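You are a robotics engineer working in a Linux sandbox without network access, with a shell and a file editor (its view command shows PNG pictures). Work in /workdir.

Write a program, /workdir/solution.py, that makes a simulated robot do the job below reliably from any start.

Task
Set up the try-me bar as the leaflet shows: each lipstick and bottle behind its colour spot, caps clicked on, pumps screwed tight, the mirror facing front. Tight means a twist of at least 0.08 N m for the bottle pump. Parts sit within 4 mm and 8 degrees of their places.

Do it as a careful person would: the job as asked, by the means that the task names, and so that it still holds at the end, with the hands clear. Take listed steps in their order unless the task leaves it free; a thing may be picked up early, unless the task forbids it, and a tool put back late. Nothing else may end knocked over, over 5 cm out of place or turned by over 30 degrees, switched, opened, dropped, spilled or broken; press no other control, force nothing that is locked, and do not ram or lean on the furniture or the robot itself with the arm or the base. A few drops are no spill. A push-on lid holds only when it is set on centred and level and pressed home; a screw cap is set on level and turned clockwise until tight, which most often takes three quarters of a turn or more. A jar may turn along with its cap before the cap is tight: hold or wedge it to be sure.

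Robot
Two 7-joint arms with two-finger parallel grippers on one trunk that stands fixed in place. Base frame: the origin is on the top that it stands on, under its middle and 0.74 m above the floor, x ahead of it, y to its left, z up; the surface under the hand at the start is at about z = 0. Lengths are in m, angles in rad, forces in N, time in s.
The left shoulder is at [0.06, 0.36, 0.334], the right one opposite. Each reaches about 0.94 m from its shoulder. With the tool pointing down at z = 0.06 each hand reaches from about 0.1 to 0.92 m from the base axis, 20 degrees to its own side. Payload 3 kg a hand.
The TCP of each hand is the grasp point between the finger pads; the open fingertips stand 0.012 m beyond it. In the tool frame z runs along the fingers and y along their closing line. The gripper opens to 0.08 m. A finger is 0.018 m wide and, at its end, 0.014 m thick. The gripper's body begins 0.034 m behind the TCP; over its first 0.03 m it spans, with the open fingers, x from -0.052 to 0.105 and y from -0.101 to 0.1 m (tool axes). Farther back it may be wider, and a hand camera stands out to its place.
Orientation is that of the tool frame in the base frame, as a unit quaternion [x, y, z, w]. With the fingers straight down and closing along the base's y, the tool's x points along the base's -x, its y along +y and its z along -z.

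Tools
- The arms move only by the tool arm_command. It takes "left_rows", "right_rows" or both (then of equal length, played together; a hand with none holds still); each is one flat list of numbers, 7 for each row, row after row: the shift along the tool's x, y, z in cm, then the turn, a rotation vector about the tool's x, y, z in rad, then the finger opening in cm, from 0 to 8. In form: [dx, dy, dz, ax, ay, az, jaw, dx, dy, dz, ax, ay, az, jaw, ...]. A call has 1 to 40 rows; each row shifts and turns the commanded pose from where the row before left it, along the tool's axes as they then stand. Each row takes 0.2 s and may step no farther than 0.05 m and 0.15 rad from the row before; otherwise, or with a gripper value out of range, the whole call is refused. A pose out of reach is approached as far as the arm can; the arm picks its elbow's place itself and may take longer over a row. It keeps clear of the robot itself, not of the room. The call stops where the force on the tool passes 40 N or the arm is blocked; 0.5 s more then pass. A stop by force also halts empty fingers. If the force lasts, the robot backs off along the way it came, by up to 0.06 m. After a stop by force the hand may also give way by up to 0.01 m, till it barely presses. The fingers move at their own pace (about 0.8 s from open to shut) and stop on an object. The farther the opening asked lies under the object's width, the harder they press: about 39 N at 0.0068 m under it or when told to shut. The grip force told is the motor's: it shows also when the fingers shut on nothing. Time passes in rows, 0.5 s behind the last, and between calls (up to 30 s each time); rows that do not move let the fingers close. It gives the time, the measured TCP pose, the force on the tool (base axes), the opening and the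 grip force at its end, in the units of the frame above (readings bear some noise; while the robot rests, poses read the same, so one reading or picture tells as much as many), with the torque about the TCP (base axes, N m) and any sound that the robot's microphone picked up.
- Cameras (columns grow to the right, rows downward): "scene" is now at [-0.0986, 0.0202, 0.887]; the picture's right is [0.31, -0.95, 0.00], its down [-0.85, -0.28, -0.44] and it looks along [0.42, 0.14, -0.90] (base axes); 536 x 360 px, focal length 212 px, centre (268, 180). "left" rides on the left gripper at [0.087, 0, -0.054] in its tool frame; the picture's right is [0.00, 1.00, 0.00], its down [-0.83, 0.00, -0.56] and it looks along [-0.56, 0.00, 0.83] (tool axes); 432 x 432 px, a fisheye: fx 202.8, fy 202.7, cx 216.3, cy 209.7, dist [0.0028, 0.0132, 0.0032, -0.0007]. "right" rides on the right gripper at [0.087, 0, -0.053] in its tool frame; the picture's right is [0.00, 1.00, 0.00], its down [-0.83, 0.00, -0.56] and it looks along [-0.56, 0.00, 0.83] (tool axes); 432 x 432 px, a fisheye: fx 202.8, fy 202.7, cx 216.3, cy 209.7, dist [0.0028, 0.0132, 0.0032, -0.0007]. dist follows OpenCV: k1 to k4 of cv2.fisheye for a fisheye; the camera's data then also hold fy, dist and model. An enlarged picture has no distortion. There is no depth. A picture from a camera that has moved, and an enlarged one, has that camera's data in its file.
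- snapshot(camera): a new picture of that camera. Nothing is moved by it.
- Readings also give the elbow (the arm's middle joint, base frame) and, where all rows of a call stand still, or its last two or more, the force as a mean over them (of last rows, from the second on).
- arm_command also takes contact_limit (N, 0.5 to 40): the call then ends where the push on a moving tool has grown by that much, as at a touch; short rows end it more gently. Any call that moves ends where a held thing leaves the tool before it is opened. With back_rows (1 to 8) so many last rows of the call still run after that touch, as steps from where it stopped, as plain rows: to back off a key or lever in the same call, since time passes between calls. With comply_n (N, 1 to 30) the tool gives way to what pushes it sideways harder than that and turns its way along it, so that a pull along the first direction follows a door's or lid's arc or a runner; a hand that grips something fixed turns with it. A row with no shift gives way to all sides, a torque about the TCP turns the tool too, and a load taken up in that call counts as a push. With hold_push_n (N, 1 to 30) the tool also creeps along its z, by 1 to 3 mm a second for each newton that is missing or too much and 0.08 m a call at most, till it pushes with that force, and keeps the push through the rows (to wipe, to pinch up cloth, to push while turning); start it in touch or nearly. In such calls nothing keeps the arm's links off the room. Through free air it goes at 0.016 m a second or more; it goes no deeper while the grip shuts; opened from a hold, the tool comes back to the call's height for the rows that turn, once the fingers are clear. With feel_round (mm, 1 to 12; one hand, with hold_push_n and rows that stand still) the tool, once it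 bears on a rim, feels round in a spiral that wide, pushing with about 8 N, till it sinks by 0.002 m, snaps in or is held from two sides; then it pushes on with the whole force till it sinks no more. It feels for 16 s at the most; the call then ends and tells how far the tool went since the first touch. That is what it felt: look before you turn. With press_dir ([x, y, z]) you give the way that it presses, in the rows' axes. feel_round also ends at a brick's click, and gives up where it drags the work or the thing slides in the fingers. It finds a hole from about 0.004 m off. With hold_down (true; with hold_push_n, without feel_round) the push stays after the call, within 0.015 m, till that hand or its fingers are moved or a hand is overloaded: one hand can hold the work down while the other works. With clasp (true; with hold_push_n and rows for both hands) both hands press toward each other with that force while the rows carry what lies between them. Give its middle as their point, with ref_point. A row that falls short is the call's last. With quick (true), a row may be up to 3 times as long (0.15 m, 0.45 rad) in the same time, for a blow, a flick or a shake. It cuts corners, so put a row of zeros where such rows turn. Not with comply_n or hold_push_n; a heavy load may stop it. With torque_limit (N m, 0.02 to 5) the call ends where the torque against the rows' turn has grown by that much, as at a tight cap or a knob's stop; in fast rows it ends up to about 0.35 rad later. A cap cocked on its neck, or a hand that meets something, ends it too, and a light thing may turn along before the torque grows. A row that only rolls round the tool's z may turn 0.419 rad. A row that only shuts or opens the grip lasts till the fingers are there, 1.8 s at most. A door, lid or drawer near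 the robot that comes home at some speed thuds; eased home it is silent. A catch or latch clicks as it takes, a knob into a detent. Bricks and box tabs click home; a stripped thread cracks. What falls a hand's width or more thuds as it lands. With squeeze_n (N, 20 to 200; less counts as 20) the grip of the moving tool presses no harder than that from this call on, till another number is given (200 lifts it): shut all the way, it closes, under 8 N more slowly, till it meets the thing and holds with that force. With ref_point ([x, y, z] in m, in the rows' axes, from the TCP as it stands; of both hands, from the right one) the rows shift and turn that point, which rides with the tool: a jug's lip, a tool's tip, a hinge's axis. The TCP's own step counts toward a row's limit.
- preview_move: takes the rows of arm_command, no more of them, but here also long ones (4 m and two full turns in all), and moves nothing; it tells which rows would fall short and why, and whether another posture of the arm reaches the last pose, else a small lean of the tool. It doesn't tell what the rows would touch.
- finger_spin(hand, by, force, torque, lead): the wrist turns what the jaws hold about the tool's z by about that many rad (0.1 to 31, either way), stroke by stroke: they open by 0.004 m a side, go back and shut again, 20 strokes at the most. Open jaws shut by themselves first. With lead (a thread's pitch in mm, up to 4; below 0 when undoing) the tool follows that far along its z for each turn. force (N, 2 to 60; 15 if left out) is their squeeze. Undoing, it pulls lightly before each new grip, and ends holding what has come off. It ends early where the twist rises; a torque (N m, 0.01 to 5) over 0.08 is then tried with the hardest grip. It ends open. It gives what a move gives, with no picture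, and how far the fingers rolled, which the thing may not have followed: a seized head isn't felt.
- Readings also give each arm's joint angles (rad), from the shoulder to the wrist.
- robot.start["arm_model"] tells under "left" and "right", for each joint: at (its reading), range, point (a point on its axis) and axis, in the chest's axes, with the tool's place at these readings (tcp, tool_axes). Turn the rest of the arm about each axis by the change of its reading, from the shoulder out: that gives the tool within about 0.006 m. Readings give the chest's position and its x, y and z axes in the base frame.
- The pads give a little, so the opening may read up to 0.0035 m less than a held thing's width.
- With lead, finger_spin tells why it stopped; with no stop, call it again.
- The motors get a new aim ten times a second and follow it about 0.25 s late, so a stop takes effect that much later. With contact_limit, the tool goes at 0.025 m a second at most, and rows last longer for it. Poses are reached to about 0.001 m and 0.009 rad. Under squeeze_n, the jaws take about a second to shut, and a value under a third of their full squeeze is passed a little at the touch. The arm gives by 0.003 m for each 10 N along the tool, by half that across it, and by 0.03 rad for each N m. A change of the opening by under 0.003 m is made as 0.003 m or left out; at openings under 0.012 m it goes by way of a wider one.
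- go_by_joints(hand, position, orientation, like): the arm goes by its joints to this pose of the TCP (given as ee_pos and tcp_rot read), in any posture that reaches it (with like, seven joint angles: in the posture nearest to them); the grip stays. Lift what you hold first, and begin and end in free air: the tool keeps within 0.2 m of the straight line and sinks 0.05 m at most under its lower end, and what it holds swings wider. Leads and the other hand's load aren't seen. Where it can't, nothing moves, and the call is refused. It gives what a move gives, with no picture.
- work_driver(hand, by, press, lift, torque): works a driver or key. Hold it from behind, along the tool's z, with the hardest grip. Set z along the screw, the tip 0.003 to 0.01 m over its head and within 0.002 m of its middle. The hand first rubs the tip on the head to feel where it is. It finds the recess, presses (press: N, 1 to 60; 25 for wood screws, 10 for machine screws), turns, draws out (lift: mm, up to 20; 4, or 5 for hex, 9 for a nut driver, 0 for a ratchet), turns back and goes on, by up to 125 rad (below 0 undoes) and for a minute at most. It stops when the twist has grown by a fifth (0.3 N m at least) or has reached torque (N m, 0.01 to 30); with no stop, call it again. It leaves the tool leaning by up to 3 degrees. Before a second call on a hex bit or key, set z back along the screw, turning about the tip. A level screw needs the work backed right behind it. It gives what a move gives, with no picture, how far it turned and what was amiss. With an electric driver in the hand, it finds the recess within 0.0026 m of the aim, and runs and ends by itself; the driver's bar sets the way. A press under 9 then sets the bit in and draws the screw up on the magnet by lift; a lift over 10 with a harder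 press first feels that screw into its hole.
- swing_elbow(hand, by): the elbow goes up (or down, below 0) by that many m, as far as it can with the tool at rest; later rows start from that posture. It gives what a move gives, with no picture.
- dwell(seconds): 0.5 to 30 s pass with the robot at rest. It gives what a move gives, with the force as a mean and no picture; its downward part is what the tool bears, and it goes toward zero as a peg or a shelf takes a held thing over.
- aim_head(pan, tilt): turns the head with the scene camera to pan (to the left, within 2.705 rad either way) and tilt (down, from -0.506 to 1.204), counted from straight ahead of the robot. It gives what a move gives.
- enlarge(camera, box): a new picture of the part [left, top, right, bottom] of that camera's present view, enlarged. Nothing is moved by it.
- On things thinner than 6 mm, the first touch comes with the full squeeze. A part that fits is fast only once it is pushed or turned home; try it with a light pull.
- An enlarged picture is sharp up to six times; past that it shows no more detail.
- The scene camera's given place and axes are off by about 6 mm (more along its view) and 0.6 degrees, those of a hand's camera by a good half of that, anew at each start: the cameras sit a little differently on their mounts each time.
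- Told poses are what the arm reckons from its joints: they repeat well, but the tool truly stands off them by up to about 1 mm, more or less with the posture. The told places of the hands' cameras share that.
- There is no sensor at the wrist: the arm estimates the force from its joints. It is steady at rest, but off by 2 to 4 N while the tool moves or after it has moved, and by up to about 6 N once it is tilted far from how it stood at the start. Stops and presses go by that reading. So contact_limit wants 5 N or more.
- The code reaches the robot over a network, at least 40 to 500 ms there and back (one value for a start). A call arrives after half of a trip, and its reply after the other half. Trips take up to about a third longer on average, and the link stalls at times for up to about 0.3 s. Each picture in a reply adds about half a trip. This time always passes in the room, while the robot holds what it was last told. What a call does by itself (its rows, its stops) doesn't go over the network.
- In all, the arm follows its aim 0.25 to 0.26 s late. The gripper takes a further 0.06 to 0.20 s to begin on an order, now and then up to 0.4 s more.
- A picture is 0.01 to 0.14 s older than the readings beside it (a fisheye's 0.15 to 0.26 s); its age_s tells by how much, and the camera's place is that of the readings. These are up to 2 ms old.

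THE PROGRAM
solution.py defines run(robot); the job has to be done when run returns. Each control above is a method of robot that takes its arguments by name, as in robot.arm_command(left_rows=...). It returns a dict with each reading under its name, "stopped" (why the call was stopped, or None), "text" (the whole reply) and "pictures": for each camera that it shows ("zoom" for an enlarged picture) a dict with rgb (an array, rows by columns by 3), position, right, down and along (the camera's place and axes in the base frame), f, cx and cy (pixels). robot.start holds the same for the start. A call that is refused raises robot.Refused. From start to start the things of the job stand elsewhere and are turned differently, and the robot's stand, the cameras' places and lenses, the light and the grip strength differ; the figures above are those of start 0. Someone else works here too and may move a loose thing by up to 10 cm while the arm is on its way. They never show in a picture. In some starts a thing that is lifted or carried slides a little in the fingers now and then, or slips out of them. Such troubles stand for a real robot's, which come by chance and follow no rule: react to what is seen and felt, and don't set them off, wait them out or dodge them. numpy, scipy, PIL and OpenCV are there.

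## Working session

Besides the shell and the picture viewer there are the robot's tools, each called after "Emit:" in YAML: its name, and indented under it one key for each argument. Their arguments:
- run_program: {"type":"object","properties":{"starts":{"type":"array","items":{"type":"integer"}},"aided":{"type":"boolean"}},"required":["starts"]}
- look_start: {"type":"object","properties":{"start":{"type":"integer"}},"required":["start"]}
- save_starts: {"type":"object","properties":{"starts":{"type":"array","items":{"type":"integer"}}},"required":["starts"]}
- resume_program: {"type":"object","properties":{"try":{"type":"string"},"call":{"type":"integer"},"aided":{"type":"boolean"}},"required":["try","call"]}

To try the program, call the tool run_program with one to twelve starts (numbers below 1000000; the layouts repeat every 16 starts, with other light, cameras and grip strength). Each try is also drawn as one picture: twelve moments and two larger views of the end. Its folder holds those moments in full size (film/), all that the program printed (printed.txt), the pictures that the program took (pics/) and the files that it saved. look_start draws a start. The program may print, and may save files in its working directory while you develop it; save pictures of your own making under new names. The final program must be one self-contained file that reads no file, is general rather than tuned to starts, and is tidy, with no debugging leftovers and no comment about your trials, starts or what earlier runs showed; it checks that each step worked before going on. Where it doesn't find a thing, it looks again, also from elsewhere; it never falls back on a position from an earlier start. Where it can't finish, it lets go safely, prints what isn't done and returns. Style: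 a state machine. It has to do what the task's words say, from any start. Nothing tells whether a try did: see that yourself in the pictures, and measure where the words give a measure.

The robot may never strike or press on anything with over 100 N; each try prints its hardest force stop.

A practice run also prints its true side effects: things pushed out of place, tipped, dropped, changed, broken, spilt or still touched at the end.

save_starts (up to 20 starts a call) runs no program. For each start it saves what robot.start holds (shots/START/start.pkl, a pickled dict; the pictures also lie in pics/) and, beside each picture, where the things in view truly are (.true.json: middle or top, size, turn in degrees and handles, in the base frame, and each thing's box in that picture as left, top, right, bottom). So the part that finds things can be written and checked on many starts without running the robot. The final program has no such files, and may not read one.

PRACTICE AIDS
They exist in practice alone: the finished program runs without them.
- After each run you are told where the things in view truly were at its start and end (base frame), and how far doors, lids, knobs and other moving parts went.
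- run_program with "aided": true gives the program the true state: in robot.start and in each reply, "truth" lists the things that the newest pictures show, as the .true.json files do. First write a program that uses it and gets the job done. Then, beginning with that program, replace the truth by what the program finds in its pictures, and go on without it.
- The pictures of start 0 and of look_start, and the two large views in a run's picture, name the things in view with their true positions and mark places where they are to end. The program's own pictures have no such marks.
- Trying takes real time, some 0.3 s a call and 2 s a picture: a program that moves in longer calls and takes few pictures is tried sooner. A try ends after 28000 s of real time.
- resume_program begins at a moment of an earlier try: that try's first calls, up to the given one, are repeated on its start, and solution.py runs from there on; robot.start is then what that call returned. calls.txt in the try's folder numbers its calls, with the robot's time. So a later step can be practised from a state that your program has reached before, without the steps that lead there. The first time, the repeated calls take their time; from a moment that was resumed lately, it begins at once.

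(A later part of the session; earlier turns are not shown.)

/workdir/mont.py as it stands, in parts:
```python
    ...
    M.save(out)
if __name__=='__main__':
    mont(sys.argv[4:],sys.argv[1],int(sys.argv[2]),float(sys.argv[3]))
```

View /workdir/v/a.png

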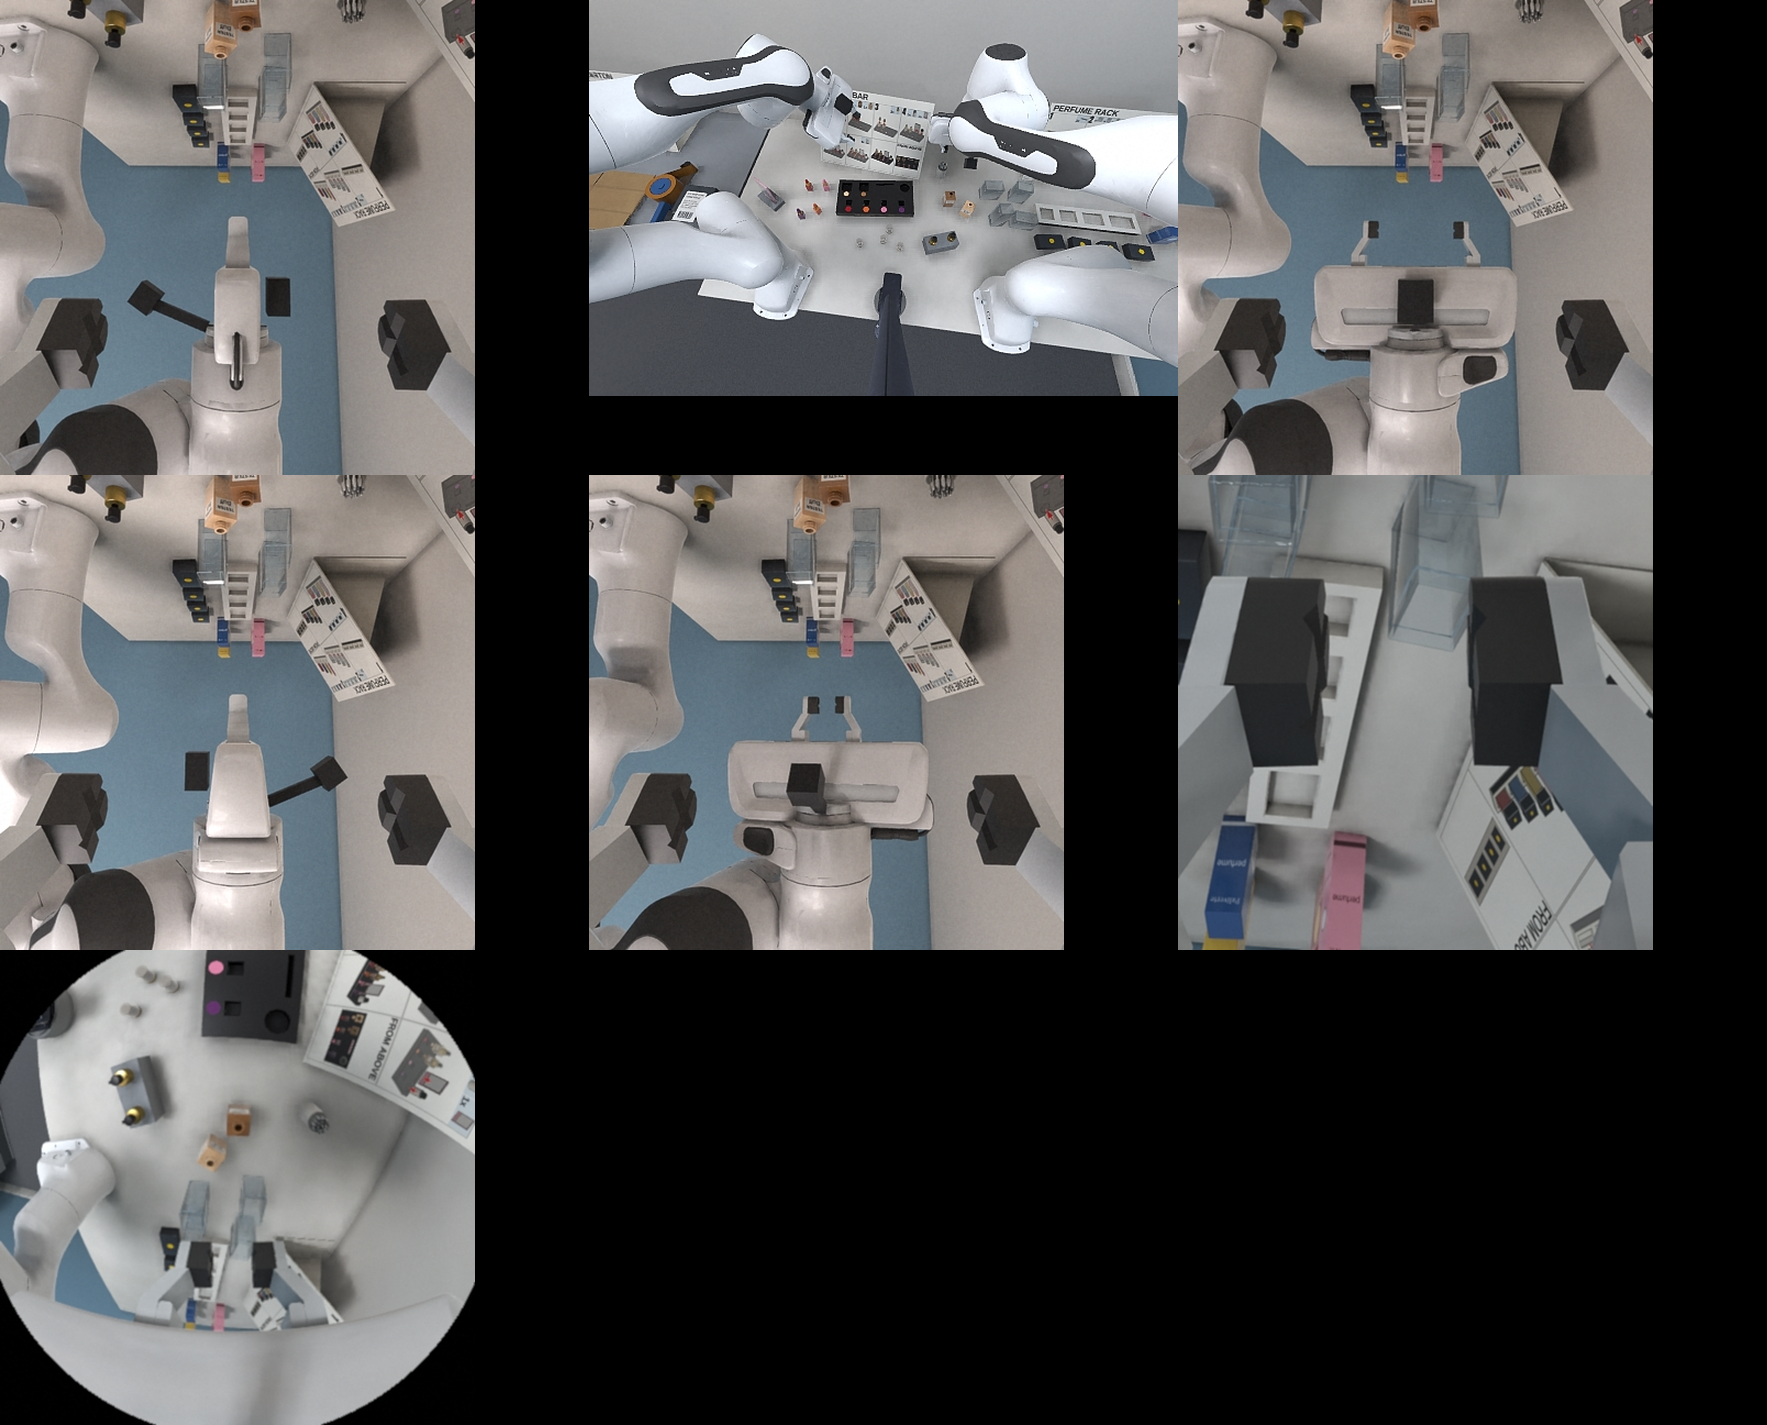

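```bash
cd /workdir; cat > solution.py <<'E'
import numpy as np, time
from scipy.spatial.transform import Rotation as Rot
DOWN=np.diag([-1.,1,-1])
def run(robot):
    st={'r':robot.start}
    def pose(h): return np.array(st['r'][h+'_ee_pos']),Rot.from_quat(st['r'][h+'_tcp_rot']).as_matrix()
    cmd={h:pose(h) for h in ('left','right')}
    def move(h,p,R,jaw=8,still=0,**kw):
        p0,R0=cmd[h]; p=np.array(p,float)
        rv=Rot.from_matrix(R0.T@R).as_rotvec()
        n=int(max(np.linalg.norm(p-p0)/0.04,np.linalg.norm(rv)/0.14))+1
        rows=[];Rk=R0
        for k in range(n):
            rows+=list(Rk.T@(p-p0)/n*100)+list(rv/n)+[jaw]; Rk=Rk@Rot.from_rotvec(rv/n).as_matrix()
        rows+=[0,0,0,0,0,0,jaw]*still
        t=time.time()
        st['r']=robot.arm_command(**{h+'_rows':[float(x) for x in rows]},**kw)
        cmd[h]=(p,R)
        p1,R1=pose(h)
        print(h,n,still,np.round(p*1000,1),'err',np.round((p1-p)*1000,2),np.round(Rot.from_matrix(R1@R.T).as_rotvec(),3),st['r']['stopped'],st['r'][h+'_force'],st['r'][h+'_joint angles'],round(time.time()-t,2))
    Rz=lambda a:Rot.from_euler('z',a,degrees=True).as_matrix()
    p=np.array([0.35,0.0,0.2])
    move('right',[0.35,-0.1,0.32],DOWN)
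    move('right',p,DOWN)
    for k in range(3): move('right',p,DOWN)
    move('right',p,DOWN,still=10)
    for d in [0.3]*5+[-0.3]*5+[1,1,-1,-1]:
        p=p+[d/1000,0,0]; move('right',p,DOWN)
    for d in [0.3]*4+[-0.3]*4+[1,1,-1,-1]:
        p=p+[0,d/1000,0]; move('right',p,DOWN)
    for d in [-20,-5,-5,-2,-2,-2,36,-20,-5,-5,-2,-2,-2,36]:
        p=p+[0,0,d/1000]; move('right',p,DOWN)
    for d in [-20,-5,-5,30,-20,-5,-5]:
        p=p+[0,0,d/1000]; move('right',p,DOWN,contact_limit=8)
    t=time.time(); robot.snapshot(camera='right'); print(time.time()-t)
    t=time.time(); robot.enlarge(camera='right',box=[100,100,300,300]); print(time.time()-t)
    t=time.time(); robot.enlarge(camera='scene',box=[100,100,300,300]); print(time.time()-t)
    for box in ([0,0,432,432],[50,0,382,332],[166,0,266,100],[0,0,100,100],[200,50,232,82],[150,50,282,100],[200.5,50.2,232.7,82.1]):
        try:
            r=robot.enlarge(camera='right',box=box);print(box,r['text'],{k:(v if k!='rgb' else v.shape) for k,v in r["pictures"]["zoom"].items()})
        except robot.Refused as e: print(box,e)
E
```

```text
(no output)
```

Emit:
run_program:
  starts: [1]

```text
start 1: the program ran to its end; ended at 73 s after 63 calls; force stops 0; side effects: none; picture: runs/005_start1/film.png
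truly, at the start (base frame, m): try-me bar middle [0.366, 0.098, 0.016], turned -84.0 degrees; ruby tester lipstick middle [0.382, 0.364, 0.035], turned -84.0 degrees; coral tester lipstick middle [0.287, 0.307, 0.035], turned -119.0 degrees; petal tester lipstick middle [0.391, 0.298, 0.035], turned -73.0 degrees; plum tester lipstick middle [0.259, 0.361, 0.035], turned -73.0 degrees; buff tester bottle middle [0.354, -0.248, 0.037], turned -114.0 degrees; pecan tester bottle middle [0.389, -0.18, 0.037], turned -83.0 degrees; tester mirror middle [0.315, 0.497, 0.067], turned -121.0 degrees; swab pot middle [0.514, -0.15, 0.039], turned 26.0 degrees; lipstick cap middle [0.182, 0.128, 0.021], turned 80.0 degrees; lipstick cap middle [0.204, 0.047, 0.021], turned 81.0 degrees; lipstick cap middle [0.245, 0.03, 0.021], turned 93.0 degrees; lipstick cap middle [0.185, -0.014, 0.021], turned 86.0 degrees; bottle pump middle [0.203, -0.122, 0.052], turned -71.0 degrees; bottle pump middle [0.224, -0.182, 0.052], turned -71.0 degrees; try-me bar leaflet middle [0.595, 0.136, 0.133], turned -96.0 degrees
truly, at the end (base frame, m): try-me bar middle [0.366, 0.098, 0.016], turned -84.0 degrees; ruby tester lipstick middle [0.382, 0.364, 0.035], turned -84.0 degrees; coral tester lipstick middle [0.287, 0.307, 0.035], turned -119.0 degrees; petal tester lipstick middle [0.391, 0.298, 0.035], turned -73.0 degrees; plum tester lipstick middle [0.259, 0.361, 0.035], turned -73.0 degrees; buff tester bottle middle [0.354, -0.248, 0.037], turned -114.0 degrees; pecan tester bottle middle [0.389, -0.18, 0.037], turned -83.0 degrees; tester mirror middle [0.315, 0.497, 0.067], turned -121.0 degrees; swab pot middle [0.514, -0.15, 0.039], turned 26.0 degrees; lipstick cap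 middle [0.182, 0.128, 0.021], turned 80.0 degrees; lipstick cap middle [0.204, 0.047, 0.021], turned 81.0 degrees; lipstick cap middle [0.245, 0.03, 0.021], turned 93.0 degrees; lipstick cap middle [0.185, -0.014, 0.021], turned 86.0 degrees; bottle pump middle [0.203, -0.122, 0.052], turned -71.0 degrees; bottle pump middle [0.224, -0.182, 0.052], turned -71.0 degrees; pump holder middle [0.214, -0.152, 0.028], turned -71.0 degrees
[0.2 0.5 0.3] [0. 0. 0.] None [-1.1, -1.2, 2.0] [0.443, 0.026, 0.449, 2.519, -0.021, 0.599, 0.909] 0.43
0.9130747318267822
0.7975666522979736
0.7605633735656738
[0, 0, 432, 432] 0.50 times; it has an f, cx and cy of its own {'position': array([2.636e-01, 1.000e-04, 2.237e-01]), 'right': array([ 1.5e-03,  1.0e+00, -3.0e-04]), 'down': array([ 0.8261, -0.0011,  0.5636]), 'along': array([ 0.5636, -0.0011, -0.8261]), 'f': 100.7, 'cx': 215.8, 'cy': 215.8, 'age_s': 0.168, 'rgb': (432, 432, 3)}
[50, 0, 382, 332] 0.50 times; it has an f, cx and cy of its own {'position': array([2.636e-01, 1.000e-04, 2.237e-01]), 'right': array([ 1.5e-03,  1.0e+00, -3.0e-04]), 'down': array([ 0.8261, -0.0011,  0.5636]), 'along': array([ 0.5636, -0.0011, -0.8261]), 'f': 100.7, 'cx': 215.8, 'cy': 215.8, 'age_s': 0.186, 'rgb': (432, 432, 3)}
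[166, 0, 266, 100] 2.01 times; it has an f, cx and cy of its own {'position': array([2.636e-01, 1.000e-04, 2.237e-01]), 'right': array([ 1.5e-03,  1.0e+00, -3.0e-04]), 'down': array([ 0.8261, -0.0011,  0.5636]), 'along': array([ 0.5636, -0.0011, -0.8261]), 'f': 406.7, 'cx': 216.8, 'cy': 675.5, 'age_s': 0.194, 'rgb': (432, 432, 3)}
[0, 0, 100, 100] 1.46 times; it has an f, cx and cy of its own {'position': array([2.636e-01, 1.000e-04, 2.237e-01]), 'right': array([ 1.5e-03,  1.0e+00, -3.0e-04]), 'down': array([ 0.8261, -0.0011,  0.5636]), 'along': array([ 0.5636, -0.0011, -0.8261]), 'f': 295.5, 'cx': 633.5, 'cy': 633.5, 'age_s': 0.168, 'rgb': (432, 432, 3)}
[200, 50, 232, 82] 7.89 times; it has an f, cx and cy of its own {'position': array([2.636e-01, 1.000e-04, 2.237e-01]), 'right': array([ 1.5e-03,  1.0e+00, -3.0e-04]), 'down': array([ 0.8261, -0.0011,  0.5636]), 'along': array([ 0.5636, -0.0011, -0.8261]), 'f': 1600.2, 'cx': 218.9, 'cy': 1593.6, 'age_s': 0.176, 'rgb': (432, 432, 3)}
[150, 50, 282, 100] 2.48 times; it has an f, cx and cy of its own {'position': array([2.636e-01, 1.000e-04, 2.237e-01]), 'right': array([ 1.5e-03,  1.0e+00, -3.0e-04]), 'down': array([ 0.8261, -0.0011,  0.5636]), 'along': array([ 0.5636, -0.0011, -0.8261]), 'f': 502.9, 'cx': 216.8, 'cy': 628.0, 'age_s': 0.194, 'rgb': (432, 432, 3)}
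[200.5, 50.2, 232.7, 82.1] 7.91 times; it has an f, cx and cy of its own {'position': array([2.636e-01, 1.000e-04, 2.237e-01]), 'right': array([ 1.5e-03,  1.0e+00, -3.0e-04]), 'down': array([ 0.8261, -0.0011,  0.5636]), 'along': array([ 0.5636, -0.0011, -0.8261]), 'f': 1604.0, 'cx': 212.8, 'cy': 1594.3, 'age_s': 0.192, 'rgb': (432, 432, 3)}
```

```bash
cd /workdir; cat $(ls -d runs/* | tail -1)/printed.txt | cut -c1-260
```

```text
right 7 0 [ 350. -100.  320.] err [-0.2 -0.2 -0.3] [ 0.    -0.004  0.   ] None [-1.1, 0.4, -1.2] [0.449, -0.492, 0.269, 2.583, 0.143, 1.037, 0.614] 0.79
right 4 0 [350.   0. 200.] err [ 0.1 -0.1 -0.5] [-0.002  0.     0.   ] None [-0.9, 0.1, 1.4] [0.452, -0.047, 0.442, 2.505, 0.031, 0.682, 0.869] 0.68
right 1 0 [350.   0. 200.] err [ 0.2 -0.1 -0.3] [0. 0. 0.] None [-0.9, 0.1, 1.5] [0.452, -0.049, 0.442, 2.505, 0.033, 0.681, 0.867] 0.4
right 1 0 [350.   0. 200.] err [ 0.2 -0.1 -0.3] [0. 0. 0.] None [-0.9, 0.1, 1.5] [0.452, -0.049, 0.442, 2.505, 0.033, 0.681, 0.867] 0.56
right 1 0 [350.   0. 200.] err [ 0.2 -0.1 -0.3] [0. 0. 0.] None [-0.8, 0.1, 1.5] [0.452, -0.049, 0.442, 2.505, 0.033, 0.681, 0.867] 0.39
right 1 10 [350.   0. 200.] err [ 0.2 -0.1 -0.3] [0. 0. 0.] None [-0.8, 0.1, 1.5] [0.452, -0.049, 0.442, 2.505, 0.033, 0.681, 0.867] 0.95
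right 1 0 [350.3   0.  200. ] err [-0.1 -0.1 -0.3] [0. 0. 0.] None [-0.8, 0.1, 1.4] [0.452, -0.049, 0.442, 2.505, 0.033, 0.681, 0.867] 0.53
right 1 0 [350.6   0.  200. ] err [-0.4 -0.1 -0.3] [0. 0. 0.] None [-0.8, 0.1, 1.5] [0.452, -0.049, 0.442, 2.505, 0.033, 0.681, 0.867] 0.38
right 1 0 [350.9   0.  200. ] err [ 0.1 -0.2 -0.3] [0. 0. 0.] None [-0.6, 0.0, 1.3] [0.452, -0.045, 0.442, 2.503, 0.031, 0.681, 0.867] 0.42
right 1 0 [351.2   0.  200. ] err [-0.3 -0.2 -0.3] [0. 0. 0.] None [-0.6, 0.0, 1.3] [0.452, -0.045, 0.442, 2.503, 0.031, 0.681, 0.867] 0.39
right 1 0 [351.5   0.  200. ] err [-0.6 -0.2 -0.3] [0. 0. 0.] None [-0.6, 0.0, 1.3] [0.452, -0.045, 0.442, 2.503, 0.031, 0.681, 0.867] 0.39
right 1 0 [351.2   0.  200. ] err [-0.3 -0.2 -0.3] [0. 0. 0.] None [-0.6, 0.0, 1.3] [0.452, -0.045, 0.442, 2.503, 0.031, 0.681, 0.867] 0.52
right 1 0 [350.9   0.  200. ] err [ 0.1 -0.2 -0.3] [0. 0. 0.] None [-0.6, 0.0, 1.3] [0.452, -0.045, 0.442, 2.503, 0.031, 0.681, 0.867] 0.38
right 1 0 [350.6   0.  200. ] err [ 0.4 -0.2 -0.3] [0. 0. 0.] None [-0.6, 0.0, 1.3] [0.452, -0.045, 0.442, 2.503, 0.031, 0.681, 0.867] 0.38
right 1 0 [350.3   0.  200. ] err [-0.2 -0.2 -0.3] [0. 0. 0.] None [-0.1, 0.2, 1.0] [0.452, -0.049, 0.442, 2.506, 0.033, 0.681, 0.869] 0.38
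right 1 0 [350.   0. 200.] err [ 0.2 -0.2 -0.3] [0. 0. 0.] None [-0.1, 0.2, 1.0] [0.452, -0.049, 0.442, 2.505, 0.033, 0.681, 0.869] 0.38
right 1 0 [351.   0. 200.] err [ 0.3 -0.1 -0.6] [0. 0. 0.] None [0.2, 0.3, 1.3] [0.452, -0.045, 0.442, 2.503, 0.031, 0.681, 0.867] 0.51
right 1 0 [352.   0. 200.] err [ 0.2 -0.2 -0.7] [0. 0. 0.] None [0.5, -0.1, 0.8] [0.45, -0.044, 0.44, 2.501, 0.03, 0.681, 0.867] 0.39
right 1 0 [351.   0. 200.] err [ 0.2  0.  -0.5] [0. 0. 0.] None [0.8, 0.1, 0.3] [0.452, -0.045, 0.442, 2.503, 0.031, 0.681, 0.867] 0.41
right 1 0 [350.   0. 200.] err [ 0.1 -0.1  0.4] [0. 0. 0.] None [0.2, 1.3, -0.5] [0.452, -0.051, 0.442, 2.505, 0.033, 0.682, 0.867] 0.41
right 1 0 [3.5e+02 3.0e-01 2.0e+02] err [0.  0.3 0.4] [0. 0. 0.] None [0.2, 1.2, 0.2] [0.454, -0.049, 0.443, 2.503, 0.031, 0.682, 0.871] 0.42
right 1 0 [350.    0.6 200. ] err [0.  0.  0.4] [0. 0. 0.] None [0.2, 1.1, 0.2] [0.454, -0.049, 0.443, 2.503, 0.033, 0.682, 0.869] 0.52
right 1 0 [350.    0.9 200. ] err [ 0.  -0.3  0.4] [0. 0. 0.] None [0.2, 1.1, 0.2] [0.454, -0.049, 0.443, 2.503, 0.033, 0.682, 0.869] 0.39
right 1 0 [350.    1.2 200. ] err [ 0.  -0.6  0.4] [0. 0. 0.] None [0.2, 1.1, 0.2] [0.454, -0.049, 0.443, 2.503, 0.033, 0.682, 0.869] 0.39
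right 1 0 [350.    0.9 200. ] err [ 0.  -0.3  0.4] [0. 0. 0.] None [0.2, 1.1, 0.2] [0.454, -0.049, 0.443, 2.503, 0.033, 0.682, 0.869] 0.38
right 1 0 [350.    0.6 200. ] err [ 0.  -0.   0.4] [0. 0. 0.] None [0.2, 1.1, 0.2] [0.454, -0.049, 0.443, 2.503, 0.033, 0.682, 0.869] 0.4
right 1 0 [3.5e+02 3.0e-01 2.0e+02] err [0.  0.3 0.4] [0. 0. 0.] None [0.2, 1.1, 0.3] [0.454, -0.049, 0.443, 2.503, 0.033, 0.682, 0.869] 0.53
right 1 0 [350.   0. 200.] err [ 0.1 -0.2  0.5] [0. 0. 0.] None [0.9, 1.0, 0.6] [0.452, -0.051, 0.442, 2.505, 0.035, 0.682, 0.867] 0.39
right 1 0 [350.   1. 200.] err [ 0.1 -0.4  0.1] [0. 0. 0.] None [1.1, 1.1, 0.1] [0.454, -0.047, 0.443, 2.503, 0.031, 0.682, 0.871] 0.4
right 1 0 [350.   2. 200.] err [-0.2 -0.2  0.1] [0. 0. 0.] None [0.6, 0.6, 0.2] [0.454, -0.045, 0.443, 2.501, 0.031, 0.682, 0.873] 0.39
right 1 0 [350.   1. 200.] err [ 0.  -0.2  0. ] [0. 0. 0.] None [0.7, 1.1, 0.7] [0.452, -0.049, 0.443, 2.503, 0.033, 0.682, 0.869] 0.43
right 1 0 [350.   0. 200.] err [ 0.1 -0.3  0.1] [0. 0. 0.] None [1.1, 0.7, 1.1] [0.452, -0.051, 0.442, 2.505, 0.033, 0.681, 0.867] 0.52
right 1 0 [350.   0. 180.] err [ 0.1  0.5 -0.1] [0. 0. 0.] None [0.8, 0.4, 0.9] [0.45, 0.002, 0.443, 2.513, -0.002, 0.627, 0.895] 0.46
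right 1 0 [350.   0. 175.] err [ 0.4 -0.2 -0.2] [0. 0. 0.] None [1.0, -0.5, 1.0] [0.449, 0.012, 0.442, 2.519, -0.009, 0.613, 0.899] 0.47
right 1 0 [350.   0. 170.] err [ 0.3 -0.2 -0.4] [0. 0. 0.] None [1.2, -0.8, 0.2] [0.449, 0.028, 0.442, 2.52, -0.021, 0.597, 0.908] 0.45
right 1 0 [350.   0. 168.] err [ 0.3 -0.1  0.1] [0. 0. 0.] None [1.0, -0.6, 0.5] [0.449, 0.031, 0.442, 2.52, -0.024, 0.593, 0.909] 0.4
right 1 0 [350.   0. 166.] err [0.3 0.  0.1] [0. 0. 0.] None [0.4, -0.8, 0.2] [0.449, 0.037, 0.44, 2.52, -0.028, 0.588, 0.913] 0.56
right 1 0 [350.   0. 164.] err [ 0.4  0.2 -0.2] [0. 0. 0.] None [0.1, -1.6, -1.0] [0.449, 0.044, 0.44, 2.522, -0.033, 0.581, 0.916] 0.4
right 1 0 [350.   0. 200.] err [-0.4 -0.4 -0.2] [ 0.    -0.002  0.   ] None [-0.2, -1.3, 0.8] [0.45, -0.051, 0.445, 2.508, 0.035, 0.679, 0.867] 0.42
right 1 0 [350.   0. 180.] err [-0.2  0.3  0.2] [0. 0. 0.] None [-0.6, -0.7, 2.3] [0.447, 0.0, 0.447, 2.515, 0.0, 0.627, 0.894] 0.41
right 1 0 [350.   0. 175.] err [-0.2  0.1 -0.3] [0. 0. 0.] None [-0.2, -2.1, 2.5] [0.447, 0.014, 0.445, 2.519, -0.01, 0.611, 0.901] 0.43
right 1 0 [350.   0. 170.] err [-0.1  0.5 -0.4] [0. 0. 0.] None [0.9, -1.3, 2.9] [0.447, 0.028, 0.445, 2.519, -0.021, 0.597, 0.909] 0.62
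right 1 0 [350.   0. 168.] err [ 0.   0.6 -0.1] [0. 0. 0.] None [0.6, -0.9, 2.9] [0.447, 0.033, 0.445, 2.52, -0.026, 0.592, 0.913] 0.4
right 1 0 [350.   0. 166.] err [ 0.   0.4 -0.3] [0. 0. 0.] None [1.0, -1.1, 2.8] [0.447, 0.038, 0.443, 2.52, -0.03, 0.586, 0.915] 0.4
right 1 0 [350.   0. 164.] err [-0.2  0.6 -0.3] [0. 0. 0.] None [0.4, -0.9, 3.0] [0.447, 0.044, 0.443, 2.522, -0.035, 0.581, 0.918] 0.4
right 1 0 [350.   0. 200.] err [0.  0.3 0.5] [ 0.002 -0.002  0.   ] None [-0.9, -1.4, 0.6] [0.447, -0.051, 0.449, 2.505, 0.035, 0.681, 0.867] 0.44
right 1 0 [350.   0. 180.] err [ 0.3 -0.4 -0.1] [0. 0. 0.] None [0.1, -0.6, 1.8] [0.443, 0.0, 0.449, 2.517, 0.0, 0.625, 0.892] 0.74
right 1 0 [350.   0. 175.] err [ 0.1  0.3 -0.1] [0. 0. 0.] None [1.3, 0.0, 1.1] [0.443, 0.016, 0.449, 2.517, -0.01, 0.613, 0.901] 0.43
right 1 0 [350.   0. 170.] err [ 0.2  0.7 -0.1] [0. 0. 0.] None [0.4, -0.3, 1.7] [0.443, 0.03, 0.447, 2.519, -0.023, 0.599, 0.909] 0.42
right 1 0 [350.   0. 200.] err [ 0.1 -0.  -0.1] [0. 0. 0.] None [0.1, -0.2, -0.9] [0.447, -0.049, 0.449, 2.505, 0.033, 0.681, 0.867] 0.76
right 1 0 [350.   0. 180.] err [0.  0.6 0.1] [0. 0. 0.] None [-1.9, -0.4, 1.7] [0.443, 0.002, 0.449, 2.515, -0.002, 0.627, 0.894] 0.76
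right 1 0 [350.   0. 175.] err [-0.1  0.6 -0.1] [0. 0. 0.] None [-1.0, -0.8, 2.4] [0.443, 0.014, 0.449, 2.517, -0.01, 0.613, 0.901] 0.42
right 1 0 [350.   0. 170.] err [0.2 0.5 0.3] [0. 0. 0.] None [-1.1, -1.2, 2.0] [0.443, 0.026, 0.449, 2.519, -0.021, 0.599, 0.909] 0.43
0.9130747318267822
0.7975666522979736
0.7605633735656738
[0, 0, 432, 432] 0.50 times; it has an f, cx and cy of its own {'position': array([2.636e-01, 1.000e-04, 2.237e-01]), 'right': array([ 1.5e-03,  1.0e+00, -3.0e-04]), 'down': array([ 0.8261, -0.0011,  0.5636]), 'along': array([ 0.5636, -0.0011, -0.8261]), 'f': 
[50, 0, 382, 332] 0.50 times; it has an f, cx and cy of its own {'position': array([2.636e-01, 1.000e-04, 2.237e-01]), 'right': array([ 1.5e-03,  1.0e+00, -3.0e-04]), 'down': array([ 0.8261, -0.0011,  0.5636]), 'along': array([ 0.5636, -0.0011, -0.8261]), 'f':
[166, 0, 266, 100] 2.01 times; it has an f, cx and cy of its own {'position': array([2.636e-01, 1.000e-04, 2.237e-01]), 'right': array([ 1.5e-03,  1.0e+00, -3.0e-04]), 'down': array([ 0.8261, -0.0011,  0.5636]), 'along': array([ 0.5636, -0.0011, -0.8261]), 'f'
[0, 0, 100, 100] 1.46 times; it has an f, cx and cy of its own {'position': array([2.636e-01, 1.000e-04, 2.237e-01]), 'right': array([ 1.5e-03,  1.0e+00, -3.0e-04]), 'down': array([ 0.8261, -0.0011,  0.5636]), 'along': array([ 0.5636, -0.0011, -0.8261]), 'f': 
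[200, 50, 232, 82] 7.89 times; it has an f, cx and cy of its own {'position': array([2.636e-01, 1.000e-04, 2.237e-01]), 'right': array([ 1.5e-03,  1.0e+00, -3.0e-04]), 'down': array([ 0.8261, -0.0011,  0.5636]), 'along': array([ 0.5636, -0.0011, -0.8261]), 'f'
[150, 50, 282, 100] 2.48 times; it has an f, cx and cy of its own {'position': array([2.636e-01, 1.000e-04, 2.237e-01]), 'right': array([ 1.5e-03,  1.0e+00, -3.0e-04]), 'down': array([ 0.8261, -0.0011,  0.5636]), 'along': array([ 0.5636, -0.0011, -0.8261]), 'f
[200.5, 50.2, 232.7, 82.1] 7.91 times; it has an f, cx and cy of its own {'position': array([2.636e-01, 1.000e-04, 2.237e-01]), 'right': array([ 1.5e-03,  1.0e+00, -3.0e-04]), 'down': array([ 0.8261, -0.0011,  0.5636]), 'along': array([ 0.5636, -0.0011, -0.826
```

```bash
cd /workdir; mkdir -p dev; cat > dev/base0.py <<'E'
import numpy as np, time, pickle, cv2
from scipy.spatial.transform import Rotation as Rot
DOWN=np.diag([-1.,1,-1])
Rz=lambda a:Rot.from_euler('z',a,degrees=True).as_matrix()
Rx=lambda a:Rot.from_euler('x',a,degrees=True).as_matrix()
Ry=lambda a:Rot.from_euler('y',a,degrees=True).as_matrix()
class Bot:
    def __init__(s,robot):
        s.robot=robot; s.r=robot.start; s.cmd={h:s.pose(h) for h in ('left','right')}; s.jaw={h:s.r[h+'_opening']*100 if s.r[h+'_gripper_force']<5 else 0 for h in ('left','right')}
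        s.jaw={h:min(8,j) for h,j in s.jaw.items()}
        s.log=[]
    def pose(s,h): return np.array(s.r[h+'_ee_pos']),Rot.from_quat(s.r[h+'_tcp_rot']).as_matrix()
    def move(s,h,p,R=None,jaw=None,still=0,step=0.04,v=False,**kw):
        p0,R0=s.cmd[h]; p=np.array(p,float)
        if R is None: R=R0
        if jaw is None: jaw=s.jaw[h]
        s.jaw[h]=jaw
        rv=Rot.from_matrix(R0.T@R).as_rotvec()
        n=int(max(np.linalg.norm(p-p0)/step,np.linalg.norm(rv)/0.14))+1
        rows=[];Rk=R0
        for k in range(n):
            rows+=list(Rk.T@(p-p0)/n*100)+list(rv/n)+[jaw]; Rk=Rk@Rot.from_rotvec(rv/n).as_matrix()
        rows+=[0,0,0,0,0,0,jaw]*still
        s.r=s.robot.arm_command(**{h+'_rows':[float(x) for x in rows]},**kw)
        p1,R1=s.pose(h)
        s.cmd[h]=(p,R)
        if s.r['stopped'] or 'hold_push_n' in kw or 'comply_n' in kw: s.cmd[h]=(p1,R1)
        if v or s.r['stopped'] or np.linalg.norm(p1-p)>0.002:
            print(h,np.round(p*1000,1),'err',np.round((p1-p)*1000,1),np.round(Rot.from_matrix(R1@R.T).as_rotvec(),3),kw); s.show(h)
    def show(s,h):
        r=s.r
        print('    t',r['t'],'p',r[h+'_ee_pos'],'F',r[h+'_force'],'T',r[h+'_wrist_torque'],'open',r[h+'_opening'],r[h+'_gripper_force'],'stop',r['stopped'],[l for l in r['text'].split('\n') if not l.startswith(('t:','left','right','chest','head'))])
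    def zoom(s,h,c,rad,tag):
        p,R=s.pose(h)
        C=p+R@[0.087,0,-0.0535]; A=R@np.array([[0,1,0],[-0.827,0,-0.562],[-0.562,0,0.827]]).T
        q=(np.array(c)-C)@A; d=np.linalg.norm(q); th=np.arccos(q[2]/d); u=q[:2]/np.linalg.norm(q[:2])*th*202.8*(1+0.0028*th**2+0.0132*th**4)+[216.3,209.7]
        r=rad/d*202.8
        box=[float(np.clip(x,0,432)) for x in (u[0]-r,u[1]-r,u[0]+r,u[1]+r)]
        pic=s.robot.enlarge(camera=h,box=box)['pictures']['zoom']
        s.log.append(dict(tag=tag,hand=h,pic=pic,p=p,R=R,opening=s.r[h+'_opening']))
        return pic
    def save(s): pickle.dump(s.log,open('log.pkl','wb'))
E
cat dev/base0.py - > solution.py <<'E'
def run(robot):
    b=Bot(robot); T={}
    for t in robot.start['truth']: T.setdefault(t['name'],[]).append(np.array(t['centre']))
    bar=T['try-me bar'][0]+[0,0,0.016]
    for h,park,yaws in (('right',[0.38,-0.3,0.33],[-50,0,50,100,150]),('left',[0.38,0.4,0.33],[50,0,-50,-100,-150])):
        b.move(h,park,DOWN)
        for yaw in yaws:
            for z,off in ((0.26,0.0),(0.19,0.06)) if abs(yaw)>60 else ((0.26,-0.02),(0.17,0.04),(0.14,-0.02)):
                R=Rz(yaw)@DOWN
                b.move(h,[*(bar[:2]-R[:2,0]*off),z],R)
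                b.zoom(h,bar,0.14,'bar')
            b.move(h,[*b.cmd[h][0][:2],0.26])
        b.move(h,[0.35,0.1,0.26],Rz(yaws[2])@DOWN)
        b.move(h,[0.35,0.1,0.26],DOWN)
        names=['buff tester bottle','pecan tester bottle','swab pot','bottle pump','lipstick cap'] if h=='right' else ['plum tester lipstick','petal tester lipstick','tester mirror','lipstick cap']
        for n in names:
            c=T[n][-1 if h=='right' else 0]
            for yaw in ((-60,30,120) if h=='right' else (60,-30,-120)):
                if 'cap' in n: yaw=yaw/2+(90 if h=='right' else -90)
                if 'swab' in n: yaw=yaw/3+50
                R=Rz(yaw)@DOWN
                z={'buff':0.11,'peca':0.11,'swab':0.12,'bott':0.115,'lips':0.08,'plum':0.11,'peta':0.11,'test':0.15}[n[:4]]
                b.move(h,[*(c[:2]-R[:2,0]*0.07),0.24],R)
                rad=0.09 if 'mirror' in n else 0.03 if 'cap' in n else 0.05
                b.zoom(h,c,rad,n)
                b.move(h,[*(c[:2]+R[:2,0]*0.03),0.2],R)
                b.move(h,[*(c[:2]+R[:2,0]*0.03),z],R)
                b.zoom(h,c,rad,n)
                b.move(h,[*b.cmd[h][0][:2],0.24])
            b.move(h,[*b.cmd[h][0][:2],0.26],Rz(30 if h=='right' else -30)@DOWN)
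        b.move(h,park,DOWN)
    b.save()
E
```

```text
(no output)
```

Emit:
run_program:
  starts: [1]
  aided: true

```text
start 1: the program ran to its end; ended at 378 s after 241 calls; force stops 0; side effects: none; picture: runs/006_start1/film.png
truly, at the start (base frame, m): try-me bar middle [0.366, 0.098, 0.016], turned -84.0 degrees; ruby tester lipstick middle [0.382, 0.364, 0.035], turned -84.0 degrees; coral tester lipstick middle [0.287, 0.307, 0.035], turned -119.0 degrees; petal tester lipstick middle [0.391, 0.298, 0.035], turned -73.0 degrees; plum tester lipstick middle [0.259, 0.361, 0.035], turned -73.0 degrees; buff tester bottle middle [0.354, -0.248, 0.037], turned -114.0 degrees; pecan tester bottle middle [0.389, -0.18, 0.037], turned -83.0 degrees; tester mirror middle [0.315, 0.497, 0.067], turned -121.0 degrees; swab pot middle [0.514, -0.15, 0.039], turned 26.0 degrees; lipstick cap middle [0.182, 0.128, 0.021], turned 80.0 degrees; lipstick cap middle [0.204, 0.047, 0.021], turned 81.0 degrees; lipstick cap middle [0.245, 0.03, 0.021], turned 93.0 degrees; lipstick cap middle [0.185, -0.014, 0.021], turned 86.0 degrees; bottle pump middle [0.203, -0.122, 0.052], turned -71.0 degrees; bottle pump middle [0.224, -0.182, 0.052], turned -71.0 degrees; try-me bar leaflet middle [0.595, 0.136, 0.133], turned -96.0 degrees
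truly, at the end (base frame, m): try-me bar middle [0.366, 0.098, 0.016], turned -84.0 degrees; ruby tester lipstick middle [0.382, 0.364, 0.035], turned -84.0 degrees; coral tester lipstick middle [0.287, 0.307, 0.035], turned -119.0 degrees; petal tester lipstick middle [0.391, 0.298, 0.035], turned -73.0 degrees; plum tester lipstick middle [0.259, 0.361, 0.035], turned -73.0 degrees; buff tester bottle middle [0.354, -0.248, 0.037], turned -114.0 degrees; pecan tester bottle middle [0.389, -0.18, 0.037], turned -83.0 degrees; tester mirror middle [0.315, 0.497, 0.067], turned -121.0 degrees; swab pot middle [0.514, -0.15, 0.039], turned 26.0 degrees; lipstick cap middle [0.182, 0.128, 0.021], turned 80.0 degrees; lipstick cap middle [0.204, 0.047, 0.021], turned 81.0 degrees; lipstick cap middle [0.245, 0.03, 0.021], turned 93.0 degrees; lipstick cap middle [0.185, -0.014, 0.021], turned 86.0 degrees; bottle pump middle [0.203, -0.122, 0.052], turned -71.0 degrees; bottle pump middle [0.224, -0.182, 0.052], turned -71.0 degrees; broad security case middle [0.445, -0.34, 0.038], turned -86.0 degrees
.006  0.003 -0.   ] {}
    t 347.7 p [0.2577, 0.1347, 0.3624] F [0.8, -0.7, -2.1] T [0.06, 0.21, 0.06] open 0.0799 0.1 stop None []
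left [167. 154. 200.] err [ 40.8  67.2 121.8] [-0.002  0.004 -0.   ] {}
    t 349.9 p [0.2078, 0.2212, 0.3218] F [0.1, -0.4, -0.7] T [-0.04, 0.01, 0.12] open 0.0799 0.0 stop None []
left [167. 154.  80.] err [ 40.9  65.9 188.8] [ 0.004  0.007 -0.003] {}
    t 352.3 p [0.2079, 0.2199, 0.2688] F [0.6, -0.5, -0.8] T [0.02, 0.06, 0.11] open 0.0799 0.0 stop None []
left [167. 154. 240.] err [ 42.1  66.8 188.5] [ 0.001  0.002 -0.   ] {}
    t 354.6 p [0.2091, 0.2208, 0.4285] F [-0.6, -1.2, -3.2] T [0.01, 0.03, -0.08] open 0.0799 0.0 stop None []
left [163.9  60.4 240. ] err [ 42.2  66.4 188.3] [ 0.007  0.008 -0.004] {}
    t 356.8 p [0.2061, 0.1268, 0.4283] F [0.5, 2.6, -1.7] T [-0.18, 0.23, 0.15] open 0.0799 0.0 stop None []
left [189.8 157.  200. ] err [ 42.   66.7 188.1] [ 0.001  0.008 -0.002] {}
    t 358.9 p [0.2318, 0.2237, 0.3881] F [-1.2, 1.3, 0.9] T [-0.2, -0.04, 0.16] open 0.0799 0.1 stop None []
left [189.8 157.   80. ] err [ 40.7  67.1 188.4] [ 0.006  0.009 -0.004] {}
    t 360.8 p [0.2305, 0.2241, 0.2684] F [0.4, -0.4, 0.3] T [-0.12, 0.05, 0.09] open 0.0799 0.2 stop None []
left [189.8 157.  240. ] err [ 41.8  67.4 188.7] [0.001 0.008 0.001] {}
    t 363.1 p [0.2316, 0.2244, 0.4287] F [-0.4, -1.0, -3.5] T [0.1, 0.01, 0.0] open 0.0799 0.1 stop None []
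left [121.4  93.  240. ] err [ 42.4  66.8 188.7] [-0.     0.008 -0.004] {}
    t 365.3 p [0.1638, 0.1598, 0.4287] F [-0.3, 1.2, -1.5] T [-0.22, 0.02, 0.1] open 0.0799 0.0 stop None []
left [208. 143. 200.] err [ 41.6  67.  188.1] [-0.004  0.014 -0.002] {}
    t 367.4 p [0.2496, 0.21, 0.3881] F [-1.5, -1.1, -1.2] T [-0.11, -0.16, 0.06] open 0.0799 0.0 stop None []
left [208. 143.  80.] err [ 40.9  67.  188.5] [-0.003  0.012  0.   ] {}
    t 369.2 p [0.2489, 0.21, 0.2685] F [0.0, -0.3, -0.4] T [-0.07, 0.04, 0.16] open 0.0799 0.2 stop None []
left [208. 143. 240.] err [ 42.3  66.9 188.3] [-0.003  0.005  0.   ] {}
    t 371.6 p [0.2503, 0.2099, 0.4283] F [0.3, 0.3, -3.6] T [-0.05, 0.07, 0.06] open 0.0799 0.1 stop None []
left [208. 143. 260.] err [ 42.4  66.2 187.5] [-0.001  0.013  0.006] {}
    t 375.5 p [0.2504, 0.2092, 0.4475] F [-0.9, -0.9, -0.3] T [0.04, -0.11, -0.02] open 0.0799 0.2 stop None []
left [380. 400. 330.] err [ 43.4  67.4 187.7] [0.    0.012 0.004] {}
    t 378.0 p [0.4234, 0.4674, 0.5177] F [-0.1, 0.0, -0.7] T [-0.09, 0.06, 0.03] open 0.0799 0.1 stop None []
```

```bash
cd /workdir; D=$(ls -d runs/* | tail -1); ls $D; cat > dev/show.py <<'E'
import sys,pickle,numpy as np,cv2
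from PIL import Image
def sheet(ims,out,cols=4,scale=1.0,labels=None):
    ims=[cv2.resize(np.ascontiguousarray(i),None,fx=scale,fy=scale,interpolation=cv2.INTER_AREA if scale<1 else cv2.INTER_CUBIC) for i in ims]
    h=max(i.shape[0] for i in ims);w=max(i.shape[1] for i in ims);cols=min(cols,len(ims));rows=(len(ims)+cols-1)//cols
    M=np.zeros((rows*h,cols*w,3),np.uint8)
    for k,i in enumerate(ims):
        if labels: cv2.putText(i,str(labels[k]),(3,14),0,0.45,(255,255,0),1,cv2.LINE_AA)
        M[k//cols*h:k//cols*h+i.shape[0],k%cols*w:k%cols*w+i.shape[1]]=i
    Image.fromarray(M).save(out)
if __name__=='__main__':
    L=pickle.load(open(sys.argv[1],'rb'))
    idx=eval(sys.argv[2],{'L':L,'tag':lambda t:[i for i,e in enumerate(L) if t in e['tag']]})
    sheet([L[i]['pic']['rgb'][::-1,::-1] for i in idx],'v/a.png',int(sys.argv[3]),float(sys.argv[4]),[f"{i} {L[i]['tag']}" for i in idx])
E
python3 dev/show.py $D/log.pkl "[0,1,2,11]+tag('buff')[1::2]+tag('pecan')[1::2]+tag('swab')[:2]+tag('pump')[:4]+tag('cap')[:2]+tag('plum')[:2]+tag('mirror')[1::2]+tag('petal')[1:2]" 6 0.66
```

```text
calls.txt
film
film.png
log.pkl
pics
printed.txt
solution.py
```

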